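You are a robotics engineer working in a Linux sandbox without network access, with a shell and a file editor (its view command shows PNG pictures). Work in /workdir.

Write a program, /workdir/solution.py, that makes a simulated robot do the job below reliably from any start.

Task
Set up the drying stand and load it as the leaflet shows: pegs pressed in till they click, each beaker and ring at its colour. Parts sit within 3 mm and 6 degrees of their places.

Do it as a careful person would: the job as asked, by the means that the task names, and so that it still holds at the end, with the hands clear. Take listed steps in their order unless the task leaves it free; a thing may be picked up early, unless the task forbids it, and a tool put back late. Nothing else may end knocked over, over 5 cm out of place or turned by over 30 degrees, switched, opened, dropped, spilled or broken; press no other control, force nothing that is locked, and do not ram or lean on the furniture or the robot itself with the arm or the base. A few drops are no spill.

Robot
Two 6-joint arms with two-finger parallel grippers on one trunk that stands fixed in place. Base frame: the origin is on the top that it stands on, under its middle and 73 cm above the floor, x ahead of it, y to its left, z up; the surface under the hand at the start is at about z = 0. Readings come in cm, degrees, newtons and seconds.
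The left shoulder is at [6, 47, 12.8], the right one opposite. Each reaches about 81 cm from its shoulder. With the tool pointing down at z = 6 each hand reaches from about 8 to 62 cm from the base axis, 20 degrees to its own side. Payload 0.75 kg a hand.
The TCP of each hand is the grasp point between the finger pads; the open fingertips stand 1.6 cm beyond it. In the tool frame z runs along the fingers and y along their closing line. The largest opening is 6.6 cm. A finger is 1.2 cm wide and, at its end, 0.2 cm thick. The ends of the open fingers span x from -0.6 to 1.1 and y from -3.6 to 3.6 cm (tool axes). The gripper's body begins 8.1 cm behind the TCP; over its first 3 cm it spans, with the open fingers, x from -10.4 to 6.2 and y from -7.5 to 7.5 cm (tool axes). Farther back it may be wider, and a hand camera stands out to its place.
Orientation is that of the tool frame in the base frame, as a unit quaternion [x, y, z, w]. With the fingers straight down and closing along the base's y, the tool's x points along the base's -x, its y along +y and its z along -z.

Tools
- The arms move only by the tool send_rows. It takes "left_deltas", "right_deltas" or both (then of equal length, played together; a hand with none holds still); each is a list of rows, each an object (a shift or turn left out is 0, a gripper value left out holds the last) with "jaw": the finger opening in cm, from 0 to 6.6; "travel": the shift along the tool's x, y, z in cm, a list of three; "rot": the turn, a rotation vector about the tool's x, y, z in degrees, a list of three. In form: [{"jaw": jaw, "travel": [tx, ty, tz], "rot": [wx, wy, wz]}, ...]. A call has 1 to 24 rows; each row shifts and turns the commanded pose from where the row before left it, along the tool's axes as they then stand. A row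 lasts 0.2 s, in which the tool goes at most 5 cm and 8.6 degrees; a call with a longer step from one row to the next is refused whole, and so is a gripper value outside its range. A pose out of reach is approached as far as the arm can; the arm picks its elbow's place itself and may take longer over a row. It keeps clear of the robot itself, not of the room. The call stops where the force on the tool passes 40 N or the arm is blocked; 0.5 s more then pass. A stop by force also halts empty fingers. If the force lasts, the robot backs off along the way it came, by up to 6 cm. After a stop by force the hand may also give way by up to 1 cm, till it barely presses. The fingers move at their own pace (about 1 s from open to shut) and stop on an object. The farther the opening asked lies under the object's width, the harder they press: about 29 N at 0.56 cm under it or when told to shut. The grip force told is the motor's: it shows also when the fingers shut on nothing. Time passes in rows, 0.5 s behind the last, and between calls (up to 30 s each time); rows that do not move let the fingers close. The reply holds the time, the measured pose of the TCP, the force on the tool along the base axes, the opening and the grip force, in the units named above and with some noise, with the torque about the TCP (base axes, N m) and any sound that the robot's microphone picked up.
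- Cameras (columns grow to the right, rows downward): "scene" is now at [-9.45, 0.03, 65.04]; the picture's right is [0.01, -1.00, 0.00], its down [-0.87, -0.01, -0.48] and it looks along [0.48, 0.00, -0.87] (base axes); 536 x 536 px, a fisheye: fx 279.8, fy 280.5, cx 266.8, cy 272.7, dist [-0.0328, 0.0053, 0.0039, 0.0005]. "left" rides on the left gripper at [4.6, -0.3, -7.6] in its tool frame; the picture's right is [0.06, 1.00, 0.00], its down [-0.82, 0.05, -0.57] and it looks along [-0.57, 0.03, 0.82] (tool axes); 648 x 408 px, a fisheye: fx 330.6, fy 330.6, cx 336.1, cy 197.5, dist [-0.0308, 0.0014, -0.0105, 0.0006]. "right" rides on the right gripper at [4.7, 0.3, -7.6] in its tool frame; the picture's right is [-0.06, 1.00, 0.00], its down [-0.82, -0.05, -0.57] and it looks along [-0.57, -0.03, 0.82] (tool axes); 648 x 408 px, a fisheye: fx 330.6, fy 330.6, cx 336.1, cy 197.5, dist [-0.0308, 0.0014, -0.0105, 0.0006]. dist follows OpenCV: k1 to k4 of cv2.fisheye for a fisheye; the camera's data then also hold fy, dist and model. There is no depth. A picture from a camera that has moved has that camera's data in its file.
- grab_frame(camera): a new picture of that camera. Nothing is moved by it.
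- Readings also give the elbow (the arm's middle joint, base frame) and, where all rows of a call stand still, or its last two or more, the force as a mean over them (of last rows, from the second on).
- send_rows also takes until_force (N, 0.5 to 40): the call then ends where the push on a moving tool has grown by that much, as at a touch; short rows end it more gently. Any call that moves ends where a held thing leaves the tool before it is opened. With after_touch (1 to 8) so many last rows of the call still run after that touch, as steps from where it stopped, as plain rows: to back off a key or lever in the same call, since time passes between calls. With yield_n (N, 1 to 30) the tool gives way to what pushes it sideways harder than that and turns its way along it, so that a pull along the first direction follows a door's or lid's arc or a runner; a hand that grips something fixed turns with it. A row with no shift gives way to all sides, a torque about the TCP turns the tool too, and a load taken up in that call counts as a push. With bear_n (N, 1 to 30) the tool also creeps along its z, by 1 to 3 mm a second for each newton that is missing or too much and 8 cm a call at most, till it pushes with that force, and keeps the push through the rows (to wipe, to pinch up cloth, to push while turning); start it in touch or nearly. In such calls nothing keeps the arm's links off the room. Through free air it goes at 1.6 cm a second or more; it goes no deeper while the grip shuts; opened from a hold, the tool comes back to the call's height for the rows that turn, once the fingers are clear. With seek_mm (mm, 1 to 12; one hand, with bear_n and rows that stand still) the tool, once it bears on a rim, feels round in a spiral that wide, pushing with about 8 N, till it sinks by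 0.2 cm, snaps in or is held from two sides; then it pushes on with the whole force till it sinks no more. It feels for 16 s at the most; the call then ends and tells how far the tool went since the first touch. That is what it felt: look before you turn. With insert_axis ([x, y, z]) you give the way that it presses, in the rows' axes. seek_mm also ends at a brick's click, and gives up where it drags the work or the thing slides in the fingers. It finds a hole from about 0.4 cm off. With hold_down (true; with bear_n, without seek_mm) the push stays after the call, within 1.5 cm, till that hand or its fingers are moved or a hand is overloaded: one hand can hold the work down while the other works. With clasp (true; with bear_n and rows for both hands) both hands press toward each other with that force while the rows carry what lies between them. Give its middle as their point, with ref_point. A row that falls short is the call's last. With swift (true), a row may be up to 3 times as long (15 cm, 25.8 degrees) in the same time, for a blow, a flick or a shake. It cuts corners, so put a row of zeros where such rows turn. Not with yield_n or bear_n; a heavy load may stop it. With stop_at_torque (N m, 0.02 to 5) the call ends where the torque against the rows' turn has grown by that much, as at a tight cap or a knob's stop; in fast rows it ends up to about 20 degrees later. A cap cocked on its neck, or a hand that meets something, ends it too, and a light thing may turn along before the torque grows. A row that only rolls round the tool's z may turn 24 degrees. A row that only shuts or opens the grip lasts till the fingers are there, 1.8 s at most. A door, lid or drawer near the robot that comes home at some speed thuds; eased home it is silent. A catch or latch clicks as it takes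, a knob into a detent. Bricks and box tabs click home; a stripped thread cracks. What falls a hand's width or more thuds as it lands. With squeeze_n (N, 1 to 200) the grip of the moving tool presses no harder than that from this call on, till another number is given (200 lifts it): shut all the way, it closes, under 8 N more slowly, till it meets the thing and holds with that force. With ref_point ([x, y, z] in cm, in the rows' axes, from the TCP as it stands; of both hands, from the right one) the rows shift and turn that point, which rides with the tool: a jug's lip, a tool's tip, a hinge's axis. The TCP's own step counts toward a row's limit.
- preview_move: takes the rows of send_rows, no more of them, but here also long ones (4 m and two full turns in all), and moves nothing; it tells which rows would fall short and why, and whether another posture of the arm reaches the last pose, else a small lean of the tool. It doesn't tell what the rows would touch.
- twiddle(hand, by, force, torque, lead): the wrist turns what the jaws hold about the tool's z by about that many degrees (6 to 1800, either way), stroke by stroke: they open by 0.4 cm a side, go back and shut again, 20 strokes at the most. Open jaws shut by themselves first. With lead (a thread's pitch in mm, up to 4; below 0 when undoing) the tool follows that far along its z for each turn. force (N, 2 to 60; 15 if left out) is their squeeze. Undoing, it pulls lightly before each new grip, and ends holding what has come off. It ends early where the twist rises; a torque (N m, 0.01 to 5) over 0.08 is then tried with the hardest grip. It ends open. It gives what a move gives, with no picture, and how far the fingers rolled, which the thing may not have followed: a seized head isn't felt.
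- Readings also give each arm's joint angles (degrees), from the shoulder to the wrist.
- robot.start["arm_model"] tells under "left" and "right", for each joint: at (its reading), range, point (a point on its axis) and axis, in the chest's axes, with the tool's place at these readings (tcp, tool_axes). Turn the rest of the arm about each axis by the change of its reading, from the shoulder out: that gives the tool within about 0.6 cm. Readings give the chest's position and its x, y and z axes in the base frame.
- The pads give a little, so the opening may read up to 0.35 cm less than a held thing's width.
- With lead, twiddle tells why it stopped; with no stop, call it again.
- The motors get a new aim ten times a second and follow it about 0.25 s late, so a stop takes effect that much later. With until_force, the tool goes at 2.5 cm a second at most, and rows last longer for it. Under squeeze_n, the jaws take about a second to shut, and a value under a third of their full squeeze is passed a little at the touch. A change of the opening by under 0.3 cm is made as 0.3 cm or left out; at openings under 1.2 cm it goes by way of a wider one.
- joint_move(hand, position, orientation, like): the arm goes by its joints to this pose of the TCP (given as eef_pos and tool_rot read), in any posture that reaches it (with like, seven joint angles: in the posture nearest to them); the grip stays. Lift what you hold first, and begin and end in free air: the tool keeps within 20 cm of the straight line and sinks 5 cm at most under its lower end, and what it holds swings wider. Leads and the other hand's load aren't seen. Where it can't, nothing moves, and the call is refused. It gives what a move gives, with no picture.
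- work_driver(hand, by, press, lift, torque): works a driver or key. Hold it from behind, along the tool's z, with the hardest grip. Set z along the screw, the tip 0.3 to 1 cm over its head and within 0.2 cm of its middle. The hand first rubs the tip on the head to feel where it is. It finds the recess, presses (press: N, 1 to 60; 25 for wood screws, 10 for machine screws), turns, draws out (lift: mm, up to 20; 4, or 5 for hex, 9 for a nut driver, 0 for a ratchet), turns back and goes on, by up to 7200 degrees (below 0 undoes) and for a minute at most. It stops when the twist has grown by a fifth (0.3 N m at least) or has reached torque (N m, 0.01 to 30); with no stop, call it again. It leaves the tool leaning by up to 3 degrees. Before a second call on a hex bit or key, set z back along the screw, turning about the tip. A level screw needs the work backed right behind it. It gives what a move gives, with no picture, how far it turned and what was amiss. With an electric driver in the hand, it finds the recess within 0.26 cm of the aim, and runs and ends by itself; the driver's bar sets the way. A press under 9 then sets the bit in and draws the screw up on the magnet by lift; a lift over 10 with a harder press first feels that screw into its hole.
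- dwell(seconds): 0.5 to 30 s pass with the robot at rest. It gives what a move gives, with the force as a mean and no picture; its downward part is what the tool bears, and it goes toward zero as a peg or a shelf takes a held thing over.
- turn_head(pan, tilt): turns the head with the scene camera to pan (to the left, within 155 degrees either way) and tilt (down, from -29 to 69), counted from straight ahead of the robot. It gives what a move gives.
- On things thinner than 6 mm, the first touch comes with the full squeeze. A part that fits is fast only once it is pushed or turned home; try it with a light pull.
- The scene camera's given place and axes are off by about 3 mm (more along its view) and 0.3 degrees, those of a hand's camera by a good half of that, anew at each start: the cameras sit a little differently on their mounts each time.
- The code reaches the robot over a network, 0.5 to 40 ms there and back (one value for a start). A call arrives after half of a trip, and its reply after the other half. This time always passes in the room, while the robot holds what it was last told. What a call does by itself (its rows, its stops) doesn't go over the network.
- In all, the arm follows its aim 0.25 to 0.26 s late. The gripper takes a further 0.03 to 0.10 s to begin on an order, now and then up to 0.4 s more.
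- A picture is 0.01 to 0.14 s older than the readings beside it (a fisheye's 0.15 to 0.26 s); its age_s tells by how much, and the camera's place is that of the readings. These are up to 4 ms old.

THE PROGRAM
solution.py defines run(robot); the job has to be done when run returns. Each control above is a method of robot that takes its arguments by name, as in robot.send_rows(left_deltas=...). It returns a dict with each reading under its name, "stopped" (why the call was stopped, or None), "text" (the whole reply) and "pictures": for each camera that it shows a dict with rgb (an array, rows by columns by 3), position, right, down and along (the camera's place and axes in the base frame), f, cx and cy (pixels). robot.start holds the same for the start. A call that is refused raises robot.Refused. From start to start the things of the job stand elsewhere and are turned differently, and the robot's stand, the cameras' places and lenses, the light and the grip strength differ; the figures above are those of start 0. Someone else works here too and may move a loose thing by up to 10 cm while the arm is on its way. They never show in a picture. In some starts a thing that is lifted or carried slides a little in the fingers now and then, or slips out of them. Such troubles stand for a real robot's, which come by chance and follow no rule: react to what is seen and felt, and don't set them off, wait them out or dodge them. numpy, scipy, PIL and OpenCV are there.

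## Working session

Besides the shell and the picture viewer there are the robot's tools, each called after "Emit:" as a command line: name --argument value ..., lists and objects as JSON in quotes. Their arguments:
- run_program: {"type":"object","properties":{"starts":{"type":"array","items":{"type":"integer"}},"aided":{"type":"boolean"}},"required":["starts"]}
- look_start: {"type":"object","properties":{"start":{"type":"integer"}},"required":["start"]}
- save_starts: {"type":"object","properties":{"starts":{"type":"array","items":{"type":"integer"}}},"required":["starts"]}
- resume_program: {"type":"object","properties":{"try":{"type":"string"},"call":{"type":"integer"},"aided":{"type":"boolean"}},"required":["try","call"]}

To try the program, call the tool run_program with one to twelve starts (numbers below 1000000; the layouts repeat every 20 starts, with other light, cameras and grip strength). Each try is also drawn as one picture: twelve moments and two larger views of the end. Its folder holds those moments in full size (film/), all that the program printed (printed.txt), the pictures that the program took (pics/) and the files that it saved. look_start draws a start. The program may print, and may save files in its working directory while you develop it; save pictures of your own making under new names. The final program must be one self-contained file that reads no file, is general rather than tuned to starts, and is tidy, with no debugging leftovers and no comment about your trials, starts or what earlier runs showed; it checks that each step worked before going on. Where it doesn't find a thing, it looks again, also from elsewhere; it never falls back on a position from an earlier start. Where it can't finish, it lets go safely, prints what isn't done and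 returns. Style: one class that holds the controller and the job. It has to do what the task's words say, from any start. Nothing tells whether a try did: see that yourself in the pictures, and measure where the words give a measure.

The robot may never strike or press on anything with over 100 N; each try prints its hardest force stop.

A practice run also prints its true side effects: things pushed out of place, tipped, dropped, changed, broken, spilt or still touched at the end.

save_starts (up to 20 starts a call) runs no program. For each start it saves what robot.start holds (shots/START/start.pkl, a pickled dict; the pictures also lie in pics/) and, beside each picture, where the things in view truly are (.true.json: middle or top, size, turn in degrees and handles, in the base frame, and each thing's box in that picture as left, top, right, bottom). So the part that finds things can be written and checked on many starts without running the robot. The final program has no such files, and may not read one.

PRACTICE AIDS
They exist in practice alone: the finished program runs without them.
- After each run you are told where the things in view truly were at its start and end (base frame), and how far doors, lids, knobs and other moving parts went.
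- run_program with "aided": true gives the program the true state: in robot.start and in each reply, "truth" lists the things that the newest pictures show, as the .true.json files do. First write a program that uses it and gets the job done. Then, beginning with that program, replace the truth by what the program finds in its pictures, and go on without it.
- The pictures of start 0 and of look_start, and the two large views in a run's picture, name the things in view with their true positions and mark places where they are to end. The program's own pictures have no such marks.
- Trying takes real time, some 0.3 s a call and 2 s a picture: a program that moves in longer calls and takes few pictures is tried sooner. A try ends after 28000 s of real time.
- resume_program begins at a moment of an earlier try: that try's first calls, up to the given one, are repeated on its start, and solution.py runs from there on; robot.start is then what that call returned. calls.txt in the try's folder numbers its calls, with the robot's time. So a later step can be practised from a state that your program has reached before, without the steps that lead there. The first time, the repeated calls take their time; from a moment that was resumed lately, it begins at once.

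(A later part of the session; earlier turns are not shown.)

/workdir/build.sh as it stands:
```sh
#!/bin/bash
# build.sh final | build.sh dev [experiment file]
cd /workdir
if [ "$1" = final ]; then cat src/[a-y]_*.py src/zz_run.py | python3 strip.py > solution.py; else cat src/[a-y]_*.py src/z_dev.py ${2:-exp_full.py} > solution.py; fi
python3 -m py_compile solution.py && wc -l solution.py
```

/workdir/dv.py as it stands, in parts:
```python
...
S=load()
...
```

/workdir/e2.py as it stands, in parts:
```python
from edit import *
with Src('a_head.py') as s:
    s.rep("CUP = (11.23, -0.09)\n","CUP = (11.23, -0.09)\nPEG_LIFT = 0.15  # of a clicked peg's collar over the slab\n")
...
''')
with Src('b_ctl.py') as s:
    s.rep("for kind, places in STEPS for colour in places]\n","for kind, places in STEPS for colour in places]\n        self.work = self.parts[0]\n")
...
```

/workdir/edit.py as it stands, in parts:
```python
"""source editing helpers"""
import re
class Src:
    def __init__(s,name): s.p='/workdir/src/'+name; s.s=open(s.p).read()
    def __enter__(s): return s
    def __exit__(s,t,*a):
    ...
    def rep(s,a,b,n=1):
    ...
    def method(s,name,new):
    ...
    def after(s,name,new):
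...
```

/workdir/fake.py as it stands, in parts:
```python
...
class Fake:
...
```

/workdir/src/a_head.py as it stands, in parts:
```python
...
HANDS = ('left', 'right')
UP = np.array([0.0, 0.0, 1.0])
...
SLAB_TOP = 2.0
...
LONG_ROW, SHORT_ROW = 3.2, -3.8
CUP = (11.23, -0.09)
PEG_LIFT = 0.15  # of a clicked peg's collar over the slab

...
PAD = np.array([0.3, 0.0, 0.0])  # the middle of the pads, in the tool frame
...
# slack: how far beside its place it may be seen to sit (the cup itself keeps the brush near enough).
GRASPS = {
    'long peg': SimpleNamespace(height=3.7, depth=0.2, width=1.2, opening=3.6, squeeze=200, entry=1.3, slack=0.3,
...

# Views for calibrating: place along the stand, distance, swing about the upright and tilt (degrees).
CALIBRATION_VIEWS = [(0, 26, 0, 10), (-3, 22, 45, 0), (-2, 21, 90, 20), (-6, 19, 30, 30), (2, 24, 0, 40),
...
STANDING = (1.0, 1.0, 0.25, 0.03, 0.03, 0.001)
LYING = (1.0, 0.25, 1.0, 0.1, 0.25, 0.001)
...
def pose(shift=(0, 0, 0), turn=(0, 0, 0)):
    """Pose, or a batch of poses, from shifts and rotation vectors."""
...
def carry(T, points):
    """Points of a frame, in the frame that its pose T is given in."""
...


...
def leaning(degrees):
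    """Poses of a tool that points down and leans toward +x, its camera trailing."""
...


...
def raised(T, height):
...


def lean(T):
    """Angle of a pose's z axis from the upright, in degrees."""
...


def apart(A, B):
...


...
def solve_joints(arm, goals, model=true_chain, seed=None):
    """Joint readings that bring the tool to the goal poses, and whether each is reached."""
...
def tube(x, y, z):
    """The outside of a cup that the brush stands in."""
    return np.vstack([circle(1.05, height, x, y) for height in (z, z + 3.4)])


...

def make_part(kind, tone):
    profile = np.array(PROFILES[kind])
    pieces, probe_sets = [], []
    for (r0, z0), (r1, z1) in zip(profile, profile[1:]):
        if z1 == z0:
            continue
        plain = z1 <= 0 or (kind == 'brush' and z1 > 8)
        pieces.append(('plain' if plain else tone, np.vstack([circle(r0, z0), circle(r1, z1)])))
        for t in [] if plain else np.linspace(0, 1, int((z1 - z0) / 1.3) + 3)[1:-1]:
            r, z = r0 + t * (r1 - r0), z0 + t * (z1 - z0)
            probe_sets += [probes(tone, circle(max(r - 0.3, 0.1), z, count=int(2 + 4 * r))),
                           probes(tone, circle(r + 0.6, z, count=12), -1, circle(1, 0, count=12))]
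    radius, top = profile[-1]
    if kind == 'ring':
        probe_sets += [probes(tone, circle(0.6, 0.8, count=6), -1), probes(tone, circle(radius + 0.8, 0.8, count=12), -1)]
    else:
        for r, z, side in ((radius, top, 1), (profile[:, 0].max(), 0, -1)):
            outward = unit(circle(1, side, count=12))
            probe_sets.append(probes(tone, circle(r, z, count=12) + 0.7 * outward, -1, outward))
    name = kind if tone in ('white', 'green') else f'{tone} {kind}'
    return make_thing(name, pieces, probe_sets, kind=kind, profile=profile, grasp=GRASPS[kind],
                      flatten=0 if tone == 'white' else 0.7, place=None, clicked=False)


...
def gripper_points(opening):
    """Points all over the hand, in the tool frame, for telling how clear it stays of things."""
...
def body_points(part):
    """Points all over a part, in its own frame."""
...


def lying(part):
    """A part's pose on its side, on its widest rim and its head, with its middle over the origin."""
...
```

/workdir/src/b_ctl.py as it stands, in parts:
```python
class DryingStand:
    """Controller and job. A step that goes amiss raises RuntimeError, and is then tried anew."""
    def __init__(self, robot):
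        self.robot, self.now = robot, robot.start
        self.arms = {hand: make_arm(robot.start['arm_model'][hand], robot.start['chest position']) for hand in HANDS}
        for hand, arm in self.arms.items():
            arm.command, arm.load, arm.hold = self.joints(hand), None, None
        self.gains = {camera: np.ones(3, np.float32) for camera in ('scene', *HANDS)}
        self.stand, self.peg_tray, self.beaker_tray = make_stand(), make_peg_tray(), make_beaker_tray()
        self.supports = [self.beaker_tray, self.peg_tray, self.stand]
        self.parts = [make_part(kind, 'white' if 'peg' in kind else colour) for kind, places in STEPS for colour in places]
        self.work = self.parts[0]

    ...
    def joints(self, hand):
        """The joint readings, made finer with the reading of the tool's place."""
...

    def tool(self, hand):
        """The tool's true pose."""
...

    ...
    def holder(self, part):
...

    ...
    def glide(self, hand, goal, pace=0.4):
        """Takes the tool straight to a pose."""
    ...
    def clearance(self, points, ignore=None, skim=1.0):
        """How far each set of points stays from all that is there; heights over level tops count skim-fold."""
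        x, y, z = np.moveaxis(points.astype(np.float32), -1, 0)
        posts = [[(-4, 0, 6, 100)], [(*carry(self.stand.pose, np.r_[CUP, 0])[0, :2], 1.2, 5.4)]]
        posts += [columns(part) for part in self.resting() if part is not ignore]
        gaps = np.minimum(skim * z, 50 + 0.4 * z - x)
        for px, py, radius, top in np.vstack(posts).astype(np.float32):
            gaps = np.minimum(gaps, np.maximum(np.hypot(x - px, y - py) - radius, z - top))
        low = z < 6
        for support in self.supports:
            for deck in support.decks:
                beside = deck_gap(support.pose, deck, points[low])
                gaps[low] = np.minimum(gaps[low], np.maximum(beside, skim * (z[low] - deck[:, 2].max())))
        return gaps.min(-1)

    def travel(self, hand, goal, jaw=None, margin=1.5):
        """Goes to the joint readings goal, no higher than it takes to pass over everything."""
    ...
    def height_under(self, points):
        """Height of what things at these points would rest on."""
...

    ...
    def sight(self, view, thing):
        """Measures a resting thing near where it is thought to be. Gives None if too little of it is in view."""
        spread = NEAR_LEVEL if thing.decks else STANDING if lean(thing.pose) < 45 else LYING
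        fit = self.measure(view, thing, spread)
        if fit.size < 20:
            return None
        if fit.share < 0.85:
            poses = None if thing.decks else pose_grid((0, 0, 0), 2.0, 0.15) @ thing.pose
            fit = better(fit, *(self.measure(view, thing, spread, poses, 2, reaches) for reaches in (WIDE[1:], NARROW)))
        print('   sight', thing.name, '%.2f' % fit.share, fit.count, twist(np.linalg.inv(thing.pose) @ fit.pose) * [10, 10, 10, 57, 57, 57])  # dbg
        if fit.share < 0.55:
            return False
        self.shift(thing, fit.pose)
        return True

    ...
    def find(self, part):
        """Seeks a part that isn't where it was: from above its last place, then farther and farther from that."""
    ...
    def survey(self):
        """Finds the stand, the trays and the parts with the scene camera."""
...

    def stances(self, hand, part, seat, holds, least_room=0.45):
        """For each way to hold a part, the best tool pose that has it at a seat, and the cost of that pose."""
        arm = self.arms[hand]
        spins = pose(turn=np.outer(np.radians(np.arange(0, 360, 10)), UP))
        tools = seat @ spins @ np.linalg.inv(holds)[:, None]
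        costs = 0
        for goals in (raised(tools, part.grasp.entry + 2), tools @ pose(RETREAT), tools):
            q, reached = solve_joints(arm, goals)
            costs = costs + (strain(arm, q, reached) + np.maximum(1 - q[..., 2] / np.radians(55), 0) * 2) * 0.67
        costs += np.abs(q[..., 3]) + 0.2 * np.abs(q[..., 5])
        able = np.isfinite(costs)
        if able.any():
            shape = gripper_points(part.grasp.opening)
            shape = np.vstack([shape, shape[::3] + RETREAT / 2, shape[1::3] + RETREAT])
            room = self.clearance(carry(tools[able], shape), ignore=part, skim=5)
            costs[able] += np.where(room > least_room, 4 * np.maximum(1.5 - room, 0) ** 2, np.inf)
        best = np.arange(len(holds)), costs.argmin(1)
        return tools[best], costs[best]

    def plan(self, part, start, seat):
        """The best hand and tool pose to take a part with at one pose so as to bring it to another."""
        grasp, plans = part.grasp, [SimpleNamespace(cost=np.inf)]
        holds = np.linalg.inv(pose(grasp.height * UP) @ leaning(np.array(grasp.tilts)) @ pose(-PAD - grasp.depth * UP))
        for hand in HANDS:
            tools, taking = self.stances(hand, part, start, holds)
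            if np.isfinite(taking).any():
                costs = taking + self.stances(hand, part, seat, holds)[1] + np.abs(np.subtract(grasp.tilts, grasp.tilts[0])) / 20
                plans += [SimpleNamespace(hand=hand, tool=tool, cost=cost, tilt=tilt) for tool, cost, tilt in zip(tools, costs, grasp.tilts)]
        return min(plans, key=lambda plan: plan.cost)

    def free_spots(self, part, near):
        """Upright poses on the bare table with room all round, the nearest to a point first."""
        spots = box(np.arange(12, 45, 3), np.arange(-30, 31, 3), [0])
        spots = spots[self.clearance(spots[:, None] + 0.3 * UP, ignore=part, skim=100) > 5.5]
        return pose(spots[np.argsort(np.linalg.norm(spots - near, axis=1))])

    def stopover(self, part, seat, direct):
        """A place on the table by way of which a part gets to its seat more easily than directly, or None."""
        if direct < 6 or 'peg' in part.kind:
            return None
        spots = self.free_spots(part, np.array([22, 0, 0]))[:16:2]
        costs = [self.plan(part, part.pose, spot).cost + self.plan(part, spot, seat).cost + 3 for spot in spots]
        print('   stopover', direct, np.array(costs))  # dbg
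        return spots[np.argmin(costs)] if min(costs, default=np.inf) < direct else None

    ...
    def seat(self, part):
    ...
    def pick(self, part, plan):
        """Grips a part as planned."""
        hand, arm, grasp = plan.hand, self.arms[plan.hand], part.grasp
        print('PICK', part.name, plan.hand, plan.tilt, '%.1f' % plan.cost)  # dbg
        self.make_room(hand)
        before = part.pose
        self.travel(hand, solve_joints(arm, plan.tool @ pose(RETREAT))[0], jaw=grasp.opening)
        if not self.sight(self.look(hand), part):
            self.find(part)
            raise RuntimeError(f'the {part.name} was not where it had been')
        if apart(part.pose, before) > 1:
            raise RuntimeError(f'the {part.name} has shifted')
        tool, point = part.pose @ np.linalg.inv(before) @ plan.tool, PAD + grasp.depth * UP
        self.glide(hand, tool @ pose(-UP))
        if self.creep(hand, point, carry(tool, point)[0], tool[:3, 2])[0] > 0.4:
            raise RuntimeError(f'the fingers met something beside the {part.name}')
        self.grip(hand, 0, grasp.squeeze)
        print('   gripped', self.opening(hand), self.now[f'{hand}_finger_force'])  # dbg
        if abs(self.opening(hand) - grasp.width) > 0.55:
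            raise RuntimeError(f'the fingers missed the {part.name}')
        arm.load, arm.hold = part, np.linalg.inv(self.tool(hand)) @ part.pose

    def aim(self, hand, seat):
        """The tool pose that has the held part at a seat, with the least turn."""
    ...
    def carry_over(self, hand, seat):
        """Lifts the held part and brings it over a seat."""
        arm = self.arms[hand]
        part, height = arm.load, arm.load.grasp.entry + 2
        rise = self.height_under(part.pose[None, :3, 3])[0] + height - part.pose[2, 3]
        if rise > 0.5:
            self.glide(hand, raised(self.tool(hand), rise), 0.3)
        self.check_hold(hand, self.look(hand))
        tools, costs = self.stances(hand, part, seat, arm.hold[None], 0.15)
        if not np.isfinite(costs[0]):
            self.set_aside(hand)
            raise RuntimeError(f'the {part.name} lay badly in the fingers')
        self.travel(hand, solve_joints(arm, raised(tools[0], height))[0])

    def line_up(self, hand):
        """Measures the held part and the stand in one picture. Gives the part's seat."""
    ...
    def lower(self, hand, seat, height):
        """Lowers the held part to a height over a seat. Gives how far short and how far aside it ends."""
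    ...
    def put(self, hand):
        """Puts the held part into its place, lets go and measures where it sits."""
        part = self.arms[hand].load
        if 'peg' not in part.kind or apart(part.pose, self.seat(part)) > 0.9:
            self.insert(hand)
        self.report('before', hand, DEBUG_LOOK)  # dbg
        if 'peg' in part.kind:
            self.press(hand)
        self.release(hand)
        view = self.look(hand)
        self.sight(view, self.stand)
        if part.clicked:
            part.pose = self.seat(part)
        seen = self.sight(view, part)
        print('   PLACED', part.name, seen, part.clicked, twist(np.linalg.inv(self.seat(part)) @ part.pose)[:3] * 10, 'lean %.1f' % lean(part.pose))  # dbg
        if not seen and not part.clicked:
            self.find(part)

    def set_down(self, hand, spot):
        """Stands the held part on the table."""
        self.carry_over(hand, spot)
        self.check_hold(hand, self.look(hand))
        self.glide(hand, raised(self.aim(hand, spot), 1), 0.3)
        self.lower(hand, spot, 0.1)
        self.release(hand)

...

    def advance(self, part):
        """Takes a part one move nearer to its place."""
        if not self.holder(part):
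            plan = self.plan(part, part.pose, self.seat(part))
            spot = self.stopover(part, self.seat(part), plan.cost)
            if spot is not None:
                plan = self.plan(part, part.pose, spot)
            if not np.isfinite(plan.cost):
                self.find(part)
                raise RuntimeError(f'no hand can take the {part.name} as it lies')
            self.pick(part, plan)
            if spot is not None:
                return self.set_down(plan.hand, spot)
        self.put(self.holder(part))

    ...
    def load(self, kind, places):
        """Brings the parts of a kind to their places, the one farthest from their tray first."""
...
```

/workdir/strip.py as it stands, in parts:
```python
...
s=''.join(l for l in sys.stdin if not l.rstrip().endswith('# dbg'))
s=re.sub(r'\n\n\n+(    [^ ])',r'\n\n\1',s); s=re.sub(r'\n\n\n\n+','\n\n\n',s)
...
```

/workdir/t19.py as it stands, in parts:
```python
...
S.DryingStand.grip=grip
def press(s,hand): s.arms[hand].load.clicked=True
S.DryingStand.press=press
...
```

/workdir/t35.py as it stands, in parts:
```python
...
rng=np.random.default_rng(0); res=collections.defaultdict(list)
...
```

```bash
cd /workdir; cat > e3.py <<'E'
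from edit import *
with Src('a_head.py') as s:
    s.rep("CUP = (11.23, -0.09)\n","CUP, CUP_HEIGHT = (11.23, -0.09), 3.4\n")
    s.rep("(z, z + 3.4)","(z, z + CUP_HEIGHT)")
    s.rep("# Views for calibrating","LYING_TILTS, LYING_DEPTH = (60, 70, 50, 80, 90, 100, -60, -70, -50, -80, -90), 1.0  # for a part on its side\n\n# Views for calibrating")
    s.rep("}\n\nLYING_TILTS","}\nLYING_TILTS")
    s.after('lean','''
def lies(T):
    return lean(T) > 45
''')
with Src('b_ctl.py') as s:
    s.rep("arm.command, arm.load, arm.hold = self.joints(hand), None, None","arm.command, arm.load, arm.hold, arm.stopover = self.joints(hand), None, None, None")
    s.rep("1.2, 5.4)]]","1.2, SLAB_TOP + CUP_HEIGHT)]]")
    s.rep("STANDING if lean(thing.pose) < 45 else LYING","LYING if lies(thing.pose) else STANDING")
    s.rep("apart(part.pose, self.seat(part)) > 0.9","apart(part.pose, self.seat(part)) > 0.85")
    s.method('plan','''
    def plan(self, part, start, seat):
        """The best hand and tool pose to take a part with at one pose so as to bring it to another."""
        grasp, plans = part.grasp, [SimpleNamespace(cost=np.inf)]
        tilts, depth = (LYING_TILTS, LYING_DEPTH) if lies(start) else (grasp.tilts, grasp.depth)
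        holds = np.linalg.inv(pose(grasp.height * UP) @ leaning(np.array(tilts)) @ pose(-PAD - depth * UP))
        for hand in HANDS:
            tools, costs = self.stances(hand, part, start, holds)
            able = np.isfinite(costs)
            if able.any():
                costs[able] += self.stances(hand, part, seat, holds[able])[1]
                costs += np.abs(np.abs(tilts) - tilts[0]) / 20
                plans += [SimpleNamespace(hand=hand, tool=tool, cost=cost) for tool, cost in zip(tools, costs)]
        return min(plans, key=lambda plan: plan.cost)
''')
    s.method('stopover','''
    def route(self, part):
        """The plan for a part's next move, and the pose to set it down at, unless that move takes it to its seat.

        A lying peg is first stood in the brush cup. Other stopovers, on the table, let a part change hands or turn."""
        end = self.seat(part)
        stopover = None
        if 'peg' in part.kind and lies(part.pose):
            end = stopover = self.stand.pose @ pose((*CUP, SLAB_TOP + CUP_HEIGHT))
        plan = self.plan(part, part.pose, end)
        least = plan.cost
        spots = self.free_spots(part, np.array([22, 0, 0]))[:16:2]
        turned = [spot @ pose(turn=yaw * UP) @ lying(part) for spot in spots[:2] for yaw in np.radians(range(0, 360, 45))]
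        for spot in [*(spots if part.kind in ('beaker', 'ring') else ()), *(turned if lies(part.pose) else ())]:
            if least > 6 + 4 * lies(part.pose) or stopover is not None and least > 10:
                pass
        return plan, stopover
''')
    s.method('route','''
    def route(self, part):
        """The plan for a part's next move, and the pose to set it down at, unless that move takes it to its seat.

        A lying peg is first stood in the brush cup. Other stopovers, on the table, let a part change hands or turn."""
        end, stopover, fallen = self.seat(part), None, lies(part.pose)
        if fallen and 'peg' in part.kind:
            end = stopover = self.stand.pose @ pose((*CUP, SLAB_TOP + CUP_HEIGHT))
        plan = self.plan(part, part.pose, end)
        routes = [(plan.cost, plan, stopover)]
        if plan.cost > 6:
            free = self.free_spots(part, np.array([22, 0, 0]))[:16:2]
            spots = list(free) if part.kind in ('beaker', 'ring') else []
            if fallen:
                spots += [spot @ pose(turn=yaw * UP) @ lying(part) for spot in free[::3] for yaw in np.radians(range(0, 360, 45))]
            for spot in spots:
                plan = self.plan(part, part.pose, spot)
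                if plan.cost + 3 < routes[0][0]:
                    routes.append((plan.cost + 3 + self.plan(part, spot, end).cost, plan, spot))
            print('   routes', np.sort([route[0] for route in routes])[:5], routes[0][0])  # dbg
        return min(routes, key=lambda route: route[0])[1:]
''')
    s.rep("plan.hand, plan.tilt, '%.1f' % plan.cost)","plan.hand, '%.0f' % (180 - lean(np.linalg.inv(part.pose) @ plan.tool)), '%.1f' % plan.cost)")
    s.rep("tool, point = part.pose @ np.linalg.inv(before) @ plan.tool, PAD + grasp.depth * UP","tool, point = part.pose @ np.linalg.inv(before) @ plan.tool, PAD + UP")
    s.rep('''        part, height = arm.load, arm.load.grasp.entry + 2
        rise = self.height_under(part.pose[None, :3, 3])[0] + height - part.pose[2, 3]
''','''        part, height = arm.load, arm.load.grasp.entry + 2
        rise = arm.floor + height - part.pose[2, 3]
''')
    s.rep("arm.load, arm.hold = part, np.linalg.inv(self.tool(hand)) @ part.pose\n","arm.load, arm.hold, arm.floor = part, np.linalg.inv(self.tool(hand)) @ part.pose, part.pose[2, 3]\n")
    s.rep("arm.command, arm.load, arm.hold, arm.stopover = self.joints(hand), None, None, None","arm.command, arm.load = self.joints(hand), None")
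    s.rep("        self.travel(hand, solve_joints(arm, raised(tools[0], height))[0])\n","        self.travel(hand, solve_joints(arm, raised(tools[0], height))[0])\n        arm.floor = seat[2, 3]\n")
    s.method('advance','''
    def advance(self, part):
        """Takes a part one move nearer to its place."""
        if not self.holder(part):
            plan, part.stopover = self.route(part)
            if not np.isfinite(plan.cost):
                self.find(part)
                raise RuntimeError(f'no hand can take the {part.name} as it lies')
            self.pick(part, plan)
        if part.stopover is None:
            self.put(self.holder(part))
        else:
            self.set_down(self.holder(part), part.stopover)
''')
    s.rep('''"""Stands the held part on the table."""''','''"""Sets the held part down at a stopover."""''')
    s.rep("self.glide(hand, raised(self.aim(hand, spot), 1), 0.3)\n        self.lower(hand, spot, 0.1)","self.glide(hand, raised(self.aim(hand, spot), 2.5), 0.3)\n        self.lower(hand, spot, 0.1)")
E
python3 e3.py && ./build.sh dev; cat > t38.py <<'E'
"""can lying parts be planned for?"""
from dv import *
import fake
r=fake.Fake(int(sys.argv[1])); job=S.DryingStand(r); job.survey(); rng=np.random.default_rng(int(sys.argv[1]))
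for kind,places in S.STEPS:
    parts=[p for p in job.parts if p.kind==kind]
    for p,(c,(x,y)) in zip(parts,places.items()): p.place=S.pose((x,y,2))
    part=parts[1] if len(parts)>1 else parts[0]
    parts[0].pose=job.seat(parts[0]); home=part.pose
    if kind in sys.argv[2].split(','):
      for k in range(int(sys.argv[3])):
        while True:
            at=np.r_[rng.uniform(18,45),rng.uniform(-30,30),0]; at[2]=job.height_under(at[None])[0]
            T=S.pose(at,rng.uniform(0,6.28)*S.UP)@S.lying(part); pts=S.carry(T,S.body_points(part))
            if job.clearance(pts+[0,0,.3],ignore=part)>.2 and np.ptp(job.height_under(pts))==0: break
        part.pose=T; t=time.time(); plan,stop=job.route(part)
        print(kind,at,'head %4.0f'%np.degrees(np.arctan2(T[1,2],T[0,2])),'cost %.1f'%plan.cost,*((plan.hand,'%.0f'%(180-S.lean(np.linalg.inv(T)@plan.tool)),'cam','up' if (np.linalg.inv(T)@plan.tool)[2,0]>0 else 'down') if np.isfinite(plan.cost) else ()),None if stop is None else (stop[:3,3],S.lies(stop)),'%.0fs'%(time.time()-t))
    for p in parts: p.pose=job.seat(p)
E
(python3 t38.py 3 "long peg,short peg" 8 | grep -v "^   [a-qs-z]" > v/a.txt &  python3 t38.py 6 "beaker,ring,brush" 6 | grep -v "^   [a-qs-z]" > v/b.txt; wait); cut -c1-150 v/a.txt v/b.txt
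```

```text
1405 solution.py
   routes [inf] inf
long peg [ 20.31 -15.79   0.  ] head -162 cost inf (array([17.91,  6.7 ,  5.4 ]), np.False_) 13s
long peg [21.07 -6.53  0.  ] head   96 cost 3.0 left 70 cam up (array([17.91,  6.7 ,  5.4 ]), np.False_) 1s
long peg [29.63  5.21  2.  ] head  175 cost 3.2 left 70 cam up (array([17.91,  6.7 ,  5.4 ]), np.False_) 1s
   routes [inf] inf
long peg [ 43.82 -12.95   0.  ] head  143 cost inf (array([17.91,  6.7 ,  5.4 ]), np.False_) 8s
   routes [11.5  11.58 11.82 11.85 11.96] inf
long peg [26.05 14.51  0.  ] head  170 cost 6.1 left 90 cam up (array([12.  , -9.22,  1.88]), np.True_) 25s
long peg [28.79  6.77  2.  ] head  -19 cost 3.0 left 80 cam down (array([17.91,  6.7 ,  5.4 ]), np.False_) 1s
   routes [inf] inf
long peg [22.87 14.81  0.  ] head -179 cost inf (array([17.91,  6.7 ,  5.4 ]), np.False_) 9s
   routes [9.37 9.45 9.69 9.72 9.83] inf
long peg [44.06 12.49  0.  ] head  -13 cost 4.0 left 90 cam up (array([12.  , -9.22,  1.88]), np.True_) 20s
   routes [inf] inf
short peg [32.71 12.36  0.  ] head  -71 cost inf (array([17.91,  6.7 ,  5.4 ]), np.False_) 8s
   routes [inf] inf
short peg [36.36 -7.9   0.  ] head  122 cost inf (array([17.91,  6.7 ,  5.4 ]), np.False_) 9s
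   routes [11.16 11.27 12.06 12.19 12.97] inf
short peg [28.61 -9.07  0.  ] head   35 cost 2.5 right 100 cam down (array([ 9.95, -6.  ,  1.44]), np.True_) 23s
   routes [11.54 11.64 12.44 12.57 13.35] inf
short peg [31.01 -9.44  0.  ] head    4 cost 2.9 right 100 cam down (array([ 9.95, -6.  ,  1.44]), np.True_) 25s
   routes [ 6.47 11.93 12.03 12.96 13.97] 6.467472896465579
short peg [ 33.43 -10.93   0.  ] head  133 cost 6.5 left 80 cam down (array([17.91,  6.7 ,  5.4 ]), np.False_) 22s
   routes [11.18 11.29 12.08 12.21 12.99] inf
short peg [ 33.73 -23.74   2.1 ] head   69 cost 2.6 right 100 cam down (array([ 9.95, -6.  ,  1.44]), np.True_) 24s
   routes [12.7  12.8  13.6  13.73 14.51] inf
short peg [ 35.96 -10.03   0.  ] head  -19 cost 4.1 right 100 cam down (array([ 9.95, -6.  ,  1.44]), np.True_) 23s
   routes [11.35 11.45 12.24 12.37 13.15] inf
short peg [25.56 -9.62  0.  ] head   -9 cost 2.7 right 100 cam down (array([ 9.95, -6.  ,  1.44]), np.True_) 26s
beaker [ 36.21 -10.2    0.  ] head  155 cost 4.7 right 70 cam up None 0s
beaker [18.24 28.73  0.  ] head -152 cost 2.2 left 60 cam up None 1s
beaker [ 33.84 -10.85   0.  ] head   60 cost 3.9 right 80 cam down None 0s
beaker [ 44.2  -13.44   0.  ] head -128 cost 2.1 right 70 cam up None 1s
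beaker [19.77 22.    0.  ] head -152 cost 2.2 left 60 cam up None 1s
beaker [22.18 27.42  0.  ] head  -95 cost 2.1 left 60 cam down None 1s
ring [20.29 13.93  0.  ] head -156 cost 2.4 right 60 cam down None 1s
ring [ 38.84 -12.88   0.  ] head  159 cost 3.0 right 50 cam up None 1s
   routes [8.1  8.16 8.37 8.38 8.61] inf
ring [21.19  4.59  0.  ] head  -28 cost 2.8 left 100 cam down (array([18.57, 12.57,  2.19]), np.True_) 32s
   routes [5.99 6.13 6.2  6.29 6.39] inf
ring [41.55 23.12  0.7 ] head -168 cost 2.4 left 60 cam down (array([12., 12.,  0.]), np.False_) 39s
   routes [6.38 6.56 6.8  7.12 7.14] inf
ring [ 39.79 -27.5    2.1 ] head  -11 cost 1.5 right 80 cam down (array([ 15.  , -15.8 ,   2.19]), np.True_) 32s
ring [43.58 -8.77  0.  ] head  158 cost 4.2 right 50 cam up None 1s
   routes [inf] inf
brush [40.01 -3.56  0.  ] head   35 cost inf None 8s
brush [20.26 20.88  0.  ] head -125 cost 3.9 left 80 cam down None 1s
   routes [inf] inf
brush [ 38.41 -15.01   0.  ] head  172 cost inf None 8s
brush [38.85 -9.31  0.  ] head -118 cost 4.7 right 60 cam up None 1s
   routes [9.19 9.62 9.68 9.95 9.99] inf
brush [25.02 10.96  0.  ] head -110 cost 2.5 left 90 cam down (array([18.  , 18.09,  0.6 ]), np.True_) 22s
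brush [22.95 13.58  0.  ] head   83 cost 4.1 left 80 cam down None 1s
```

```bash
cd /workdir; cat > t39.py <<'E'
"""share of lying poses that can be gripped at all, by variant"""
from dv import *
import fake
r=fake.Fake(int(sys.argv[1])); job=S.DryingStand(r); job.survey(); rng=np.random.default_rng(int(sys.argv[1]))
for kind,places in S.STEPS:
    parts=[p for p in job.parts if p.kind==kind]
    for p,(c,(x,y)) in zip(parts,places.items()): p.place=S.pose((x,y,2))
    part=parts[1] if len(parts)>1 else parts[0]
    parts[0].pose=job.seat(parts[0]); res=[]
    if kind in sys.argv[2].split(','):
      for k in range(int(sys.argv[3])):
        while True:
            at=np.r_[rng.uniform(18,45),rng.uniform(-30,30),0]; at[2]=job.height_under(at[None])[0]
            T=S.pose(at,rng.uniform(0,6.28)*S.UP)@S.lying(part); pts=S.carry(T,S.body_points(part))
            if job.clearance(pts+[0,0,.3],ignore=part)>.2 and np.ptp(job.height_under(pts))==0: break
        part.pose=T; g=part.grasp; row=[]; o=g.opening
        for opening,room in ((o,.45),(o,.15),(min(o,g.width+1.3),.45),(min(o,g.width+1.3),.15)):
            g.opening=opening
            holds=np.linalg.inv(S.pose(g.height*S.UP)@S.leaning(np.array(S.LYING_TILTS))@S.pose(-S.PAD-S.LYING_DEPTH*S.UP))
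            row.append(min(job.stances(h,part,T,holds,room)[1].min() for h in S.HANDS))
        g.opening=o; res.append(row)
      print(kind,np.isfinite(res).mean(0))
    for p in parts: p.pose=job.seat(p)
E
(python3 t39.py 3 "long peg,short peg,brush" 30 | grep -v "^  " > v/a.txt &  python3 t39.py 6 "long peg,short peg,beaker,brush" 25 | grep -v "^  " > v/b.txt; wait); cut -c1-150 v/a.txt v/b.txt
```

```text
long peg [0.8  0.9  0.9  0.93]
short peg [0.57 0.67 0.73 0.83]
brush [0.8  0.87 0.87 0.93]
long peg [0.84 0.96 0.96 0.96]
short peg [0.72 0.88 0.88 0.92]
beaker [0.96 1.   0.96 1.  ]
brush [0.96 1.   1.   1.  ]
```

```bash
cd /workdir; grep -n "grasp.opening\|LYING_" src/*.py | cut -c1-170
```

```text
src/a_head.py:78:LYING_TILTS, LYING_DEPTH = (60, 70, 50, 80, 90, 100, -60, -70, -50, -80, -90), 1.0  # for a part on its side
src/b_ctl.py:430:            shape = gripper_points(part.grasp.opening)
src/b_ctl.py:440:        tilts, depth = (LYING_TILTS, LYING_DEPTH) if lies(start) else (grasp.tilts, grasp.depth)
src/b_ctl.py:502:        self.travel(hand, solve_joints(arm, plan.tool @ pose(RETREAT))[0], jaw=grasp.opening)
src/b_ctl.py:588:        self.grip(hand, arm.load.grasp.opening)
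src/b_ctl.py:642:            points = np.vstack([carry(part.pose, body_points(part)), carry(tool, gripper_points(part.grasp.opening))])
src/b_ctl.py:645:            if reached and self.clearance(carry(tool, gripper_points(part.grasp.opening)), skim=5) > 0.5:
```

```bash
cd /workdir; cat > e4.py <<'E'
from edit import *
with Src('a_head.py') as s:
    s.rep("LYING_TILTS, LYING_DEPTH = (60, 70, 50, 80, 90, 100, -60, -70, -50, -80, -90), 1.0  # for a part on its side\n",
          "ON_ITS_SIDE = {'depth': 1.0, 'room': 0.2, 'tilts': (60, 70, 50, 80, 90, 100, -60, -70, -50, -80, -90)}\n")
    s.rep("grasp=GRASPS[kind],","grasp=grasp_for(kind, False),")
    s.rep('''def make_part(kind, tone):''','''def grasp_for(kind, fallen):
    """How a part is taken as it stands or lies; room is the clearance that the hand is to keep."""
    grasp = {'room': 0.45, **GRASPS[kind]}
    if fallen:
        grasp.update(ON_ITS_SIDE, opening=min(grasp['opening'], grasp['width'] + 1.5))
    return SimpleNamespace(**grasp)


def make_part(kind, tone):''')
    a=s.s.index("GRASPS = {"); b=s.s.index("ON_ITS_SIDE =")
    s.s=s.s[:a]+'''PEG_GRASP = dict(depth=0.2, width=1.2, opening=3.6, squeeze=200, entry=1.3, slack=0.3, tilts=(0, 10, 20, 30, 40, 50))
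GRASPS = {
    'long peg': dict(PEG_GRASP, height=3.7),
    'short peg': dict(PEG_GRASP, height=2.8),
    'beaker': dict(height=6.5, depth=0.8, width=4.5, opening=6.2, squeeze=12, entry=6.5, slack=0.2,
                   tilts=(10, 0, 20, 30, 40, 50)),
    'ring': dict(height=1.3, depth=0.9, width=4.5, opening=5.8, squeeze=8, entry=4.1, slack=0.2,
                 tilts=(10, 0, 20, 30, 40)),
    'brush': dict(height=5.3, depth=0.3, width=1.2, opening=3.6, squeeze=200, entry=3.4, slack=0.7,
                  tilts=(40, 45, 35, 50, 30)),
}
'''+s.s[b:]
    s.rep("ON_ITS_SIDE = {'depth': 1.0, 'room': 0.2, 'tilts': (60, 70, 50, 80, 90, 100, -60, -70, -50, -80, -90)}","ON_ITS_SIDE = dict(depth=1.0, room=0.2, tilts=(60, 70, 50, 80, 90, 100, -60, -70, -50, -80, -90))")
with Src('b_ctl.py') as s:
    s.rep("def stances(self, hand, part, seat, holds, least_room=0.45):","def stances(self, hand, part, grasp, seat, holds):")
    s.rep("raised(tools, part.grasp.entry + 2), tools @","raised(tools, grasp.entry + 2), tools @")
    s.rep("            shape = gripper_points(part.grasp.opening)\n            shape = np.vstack([shape, shape[::3]","            shape = gripper_points(grasp.opening)\n            shape = np.vstack([shape, shape[::3]")
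    s.rep("costs[able] += np.where(room > least_room,","least = 0.1 if self.holder(part) else grasp.room\n            costs[able] += np.where(room > least,")
    s.rep("self.stances(hand, part, seat, arm.hold[None], 0.15)","self.stances(hand, part, part.grasp, seat, arm.hold[None])")
    s.method('plan','''
    def plan(self, part, start, seat):
        """The best hand and tool pose to take a part with at one pose so as to bring it to another."""
        grasp, plans = grasp_for(part.kind, lies(start)), [SimpleNamespace(cost=np.inf)]
        holds = np.linalg.inv(pose(grasp.height * UP) @ leaning(np.array(grasp.tilts)) @ pose(-PAD - grasp.depth * UP))
        for hand in HANDS:
            tools, costs = self.stances(hand, part, grasp, start, holds)
            able = np.isfinite(costs)
            if able.any():
                costs[able] += self.stances(hand, part, grasp, seat, holds[able])[1]
                costs += np.abs(np.abs(grasp.tilts) - grasp.tilts[0]) / 20
                plans += [SimpleNamespace(hand=hand, grasp=grasp, tool=tool, cost=cost) for tool, cost in zip(tools, costs)]
        return min(plans, key=lambda plan: plan.cost)
''')
    s.rep("        hand, arm, grasp = plan.hand, self.arms[plan.hand], part.grasp\n","        hand, arm, grasp = plan.hand, self.arms[plan.hand], plan.grasp\n        part.grasp = grasp\n")
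E
python3 e4.py && ./build.sh dev; sed -i "s/def press(s,hand): s.arms\[hand\].load.clicked=True/def press(s,hand): p=s.arms[hand].load; p.clicked=True/" t19.py; (timeout 280 python3 t19.py 3 | grep -v "creep\|sight\|hold\|glide\|calib" | tail -22 | cut -c1-120 > v/a.txt & timeout 280 python3 t19.py 14 | grep "Setback\|Giving\|Not in\|The \|Error" | head > v/b.txt; wait); cat v/a.txt v/b.txt
```

```text
1413 solution.py
   gripped 4.5 0.1
   before read [0.35 0.16 2.16] lean [-0.01  0.01] e [-0.01  0.71  0.16  0.2  -0.13 -0.25] [0, 0, 0]
   PLACED blue ring True False [0.35 0.16 2.16] lean 0.0
PICK brush right 40 4.8
   gripped 1.2 0.0
   before read [0.21 0.15 1.78] lean [ 0.04 -0.05] e [-0.17  0.71  0.13 -0.1  -0.14  0.23] [0, 0, 0]
   PLACED brush True False [0.21 0.15 1.78] lean 0.1
   REVIEW long peg [-0. -0. -0.] lean 0.0
   REVIEW long peg [ 0. -0. -0.] lean 0.0
   REVIEW long peg [-0. -0. -0.] lean 0.0
   REVIEW short peg [-0.  0. -0.] lean 0.0
   REVIEW short peg [-0.  0. -0.] lean 0.0
   REVIEW short peg [-0.  0. -0.] lean 0.0
   REVIEW pink beaker [0.29 0.25 1.  ] lean 0.1
   REVIEW yellow beaker [ 0.15 -0.18  2.12] lean 0.0
   REVIEW blue beaker [0.31 0.04 2.11] lean 0.0
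   REVIEW pink ring [0.28 0.21 2.12] lean 0.0
   REVIEW yellow ring [-0.11 -0.27  2.13] lean 0.2
   REVIEW blue ring [0.35 0.16 2.16] lean 0.0
   REVIEW brush [0.21 0.15 1.78] lean 0.1
The drying stand is set up and loaded.
261 1218
The drying stand is set up and loaded.
```

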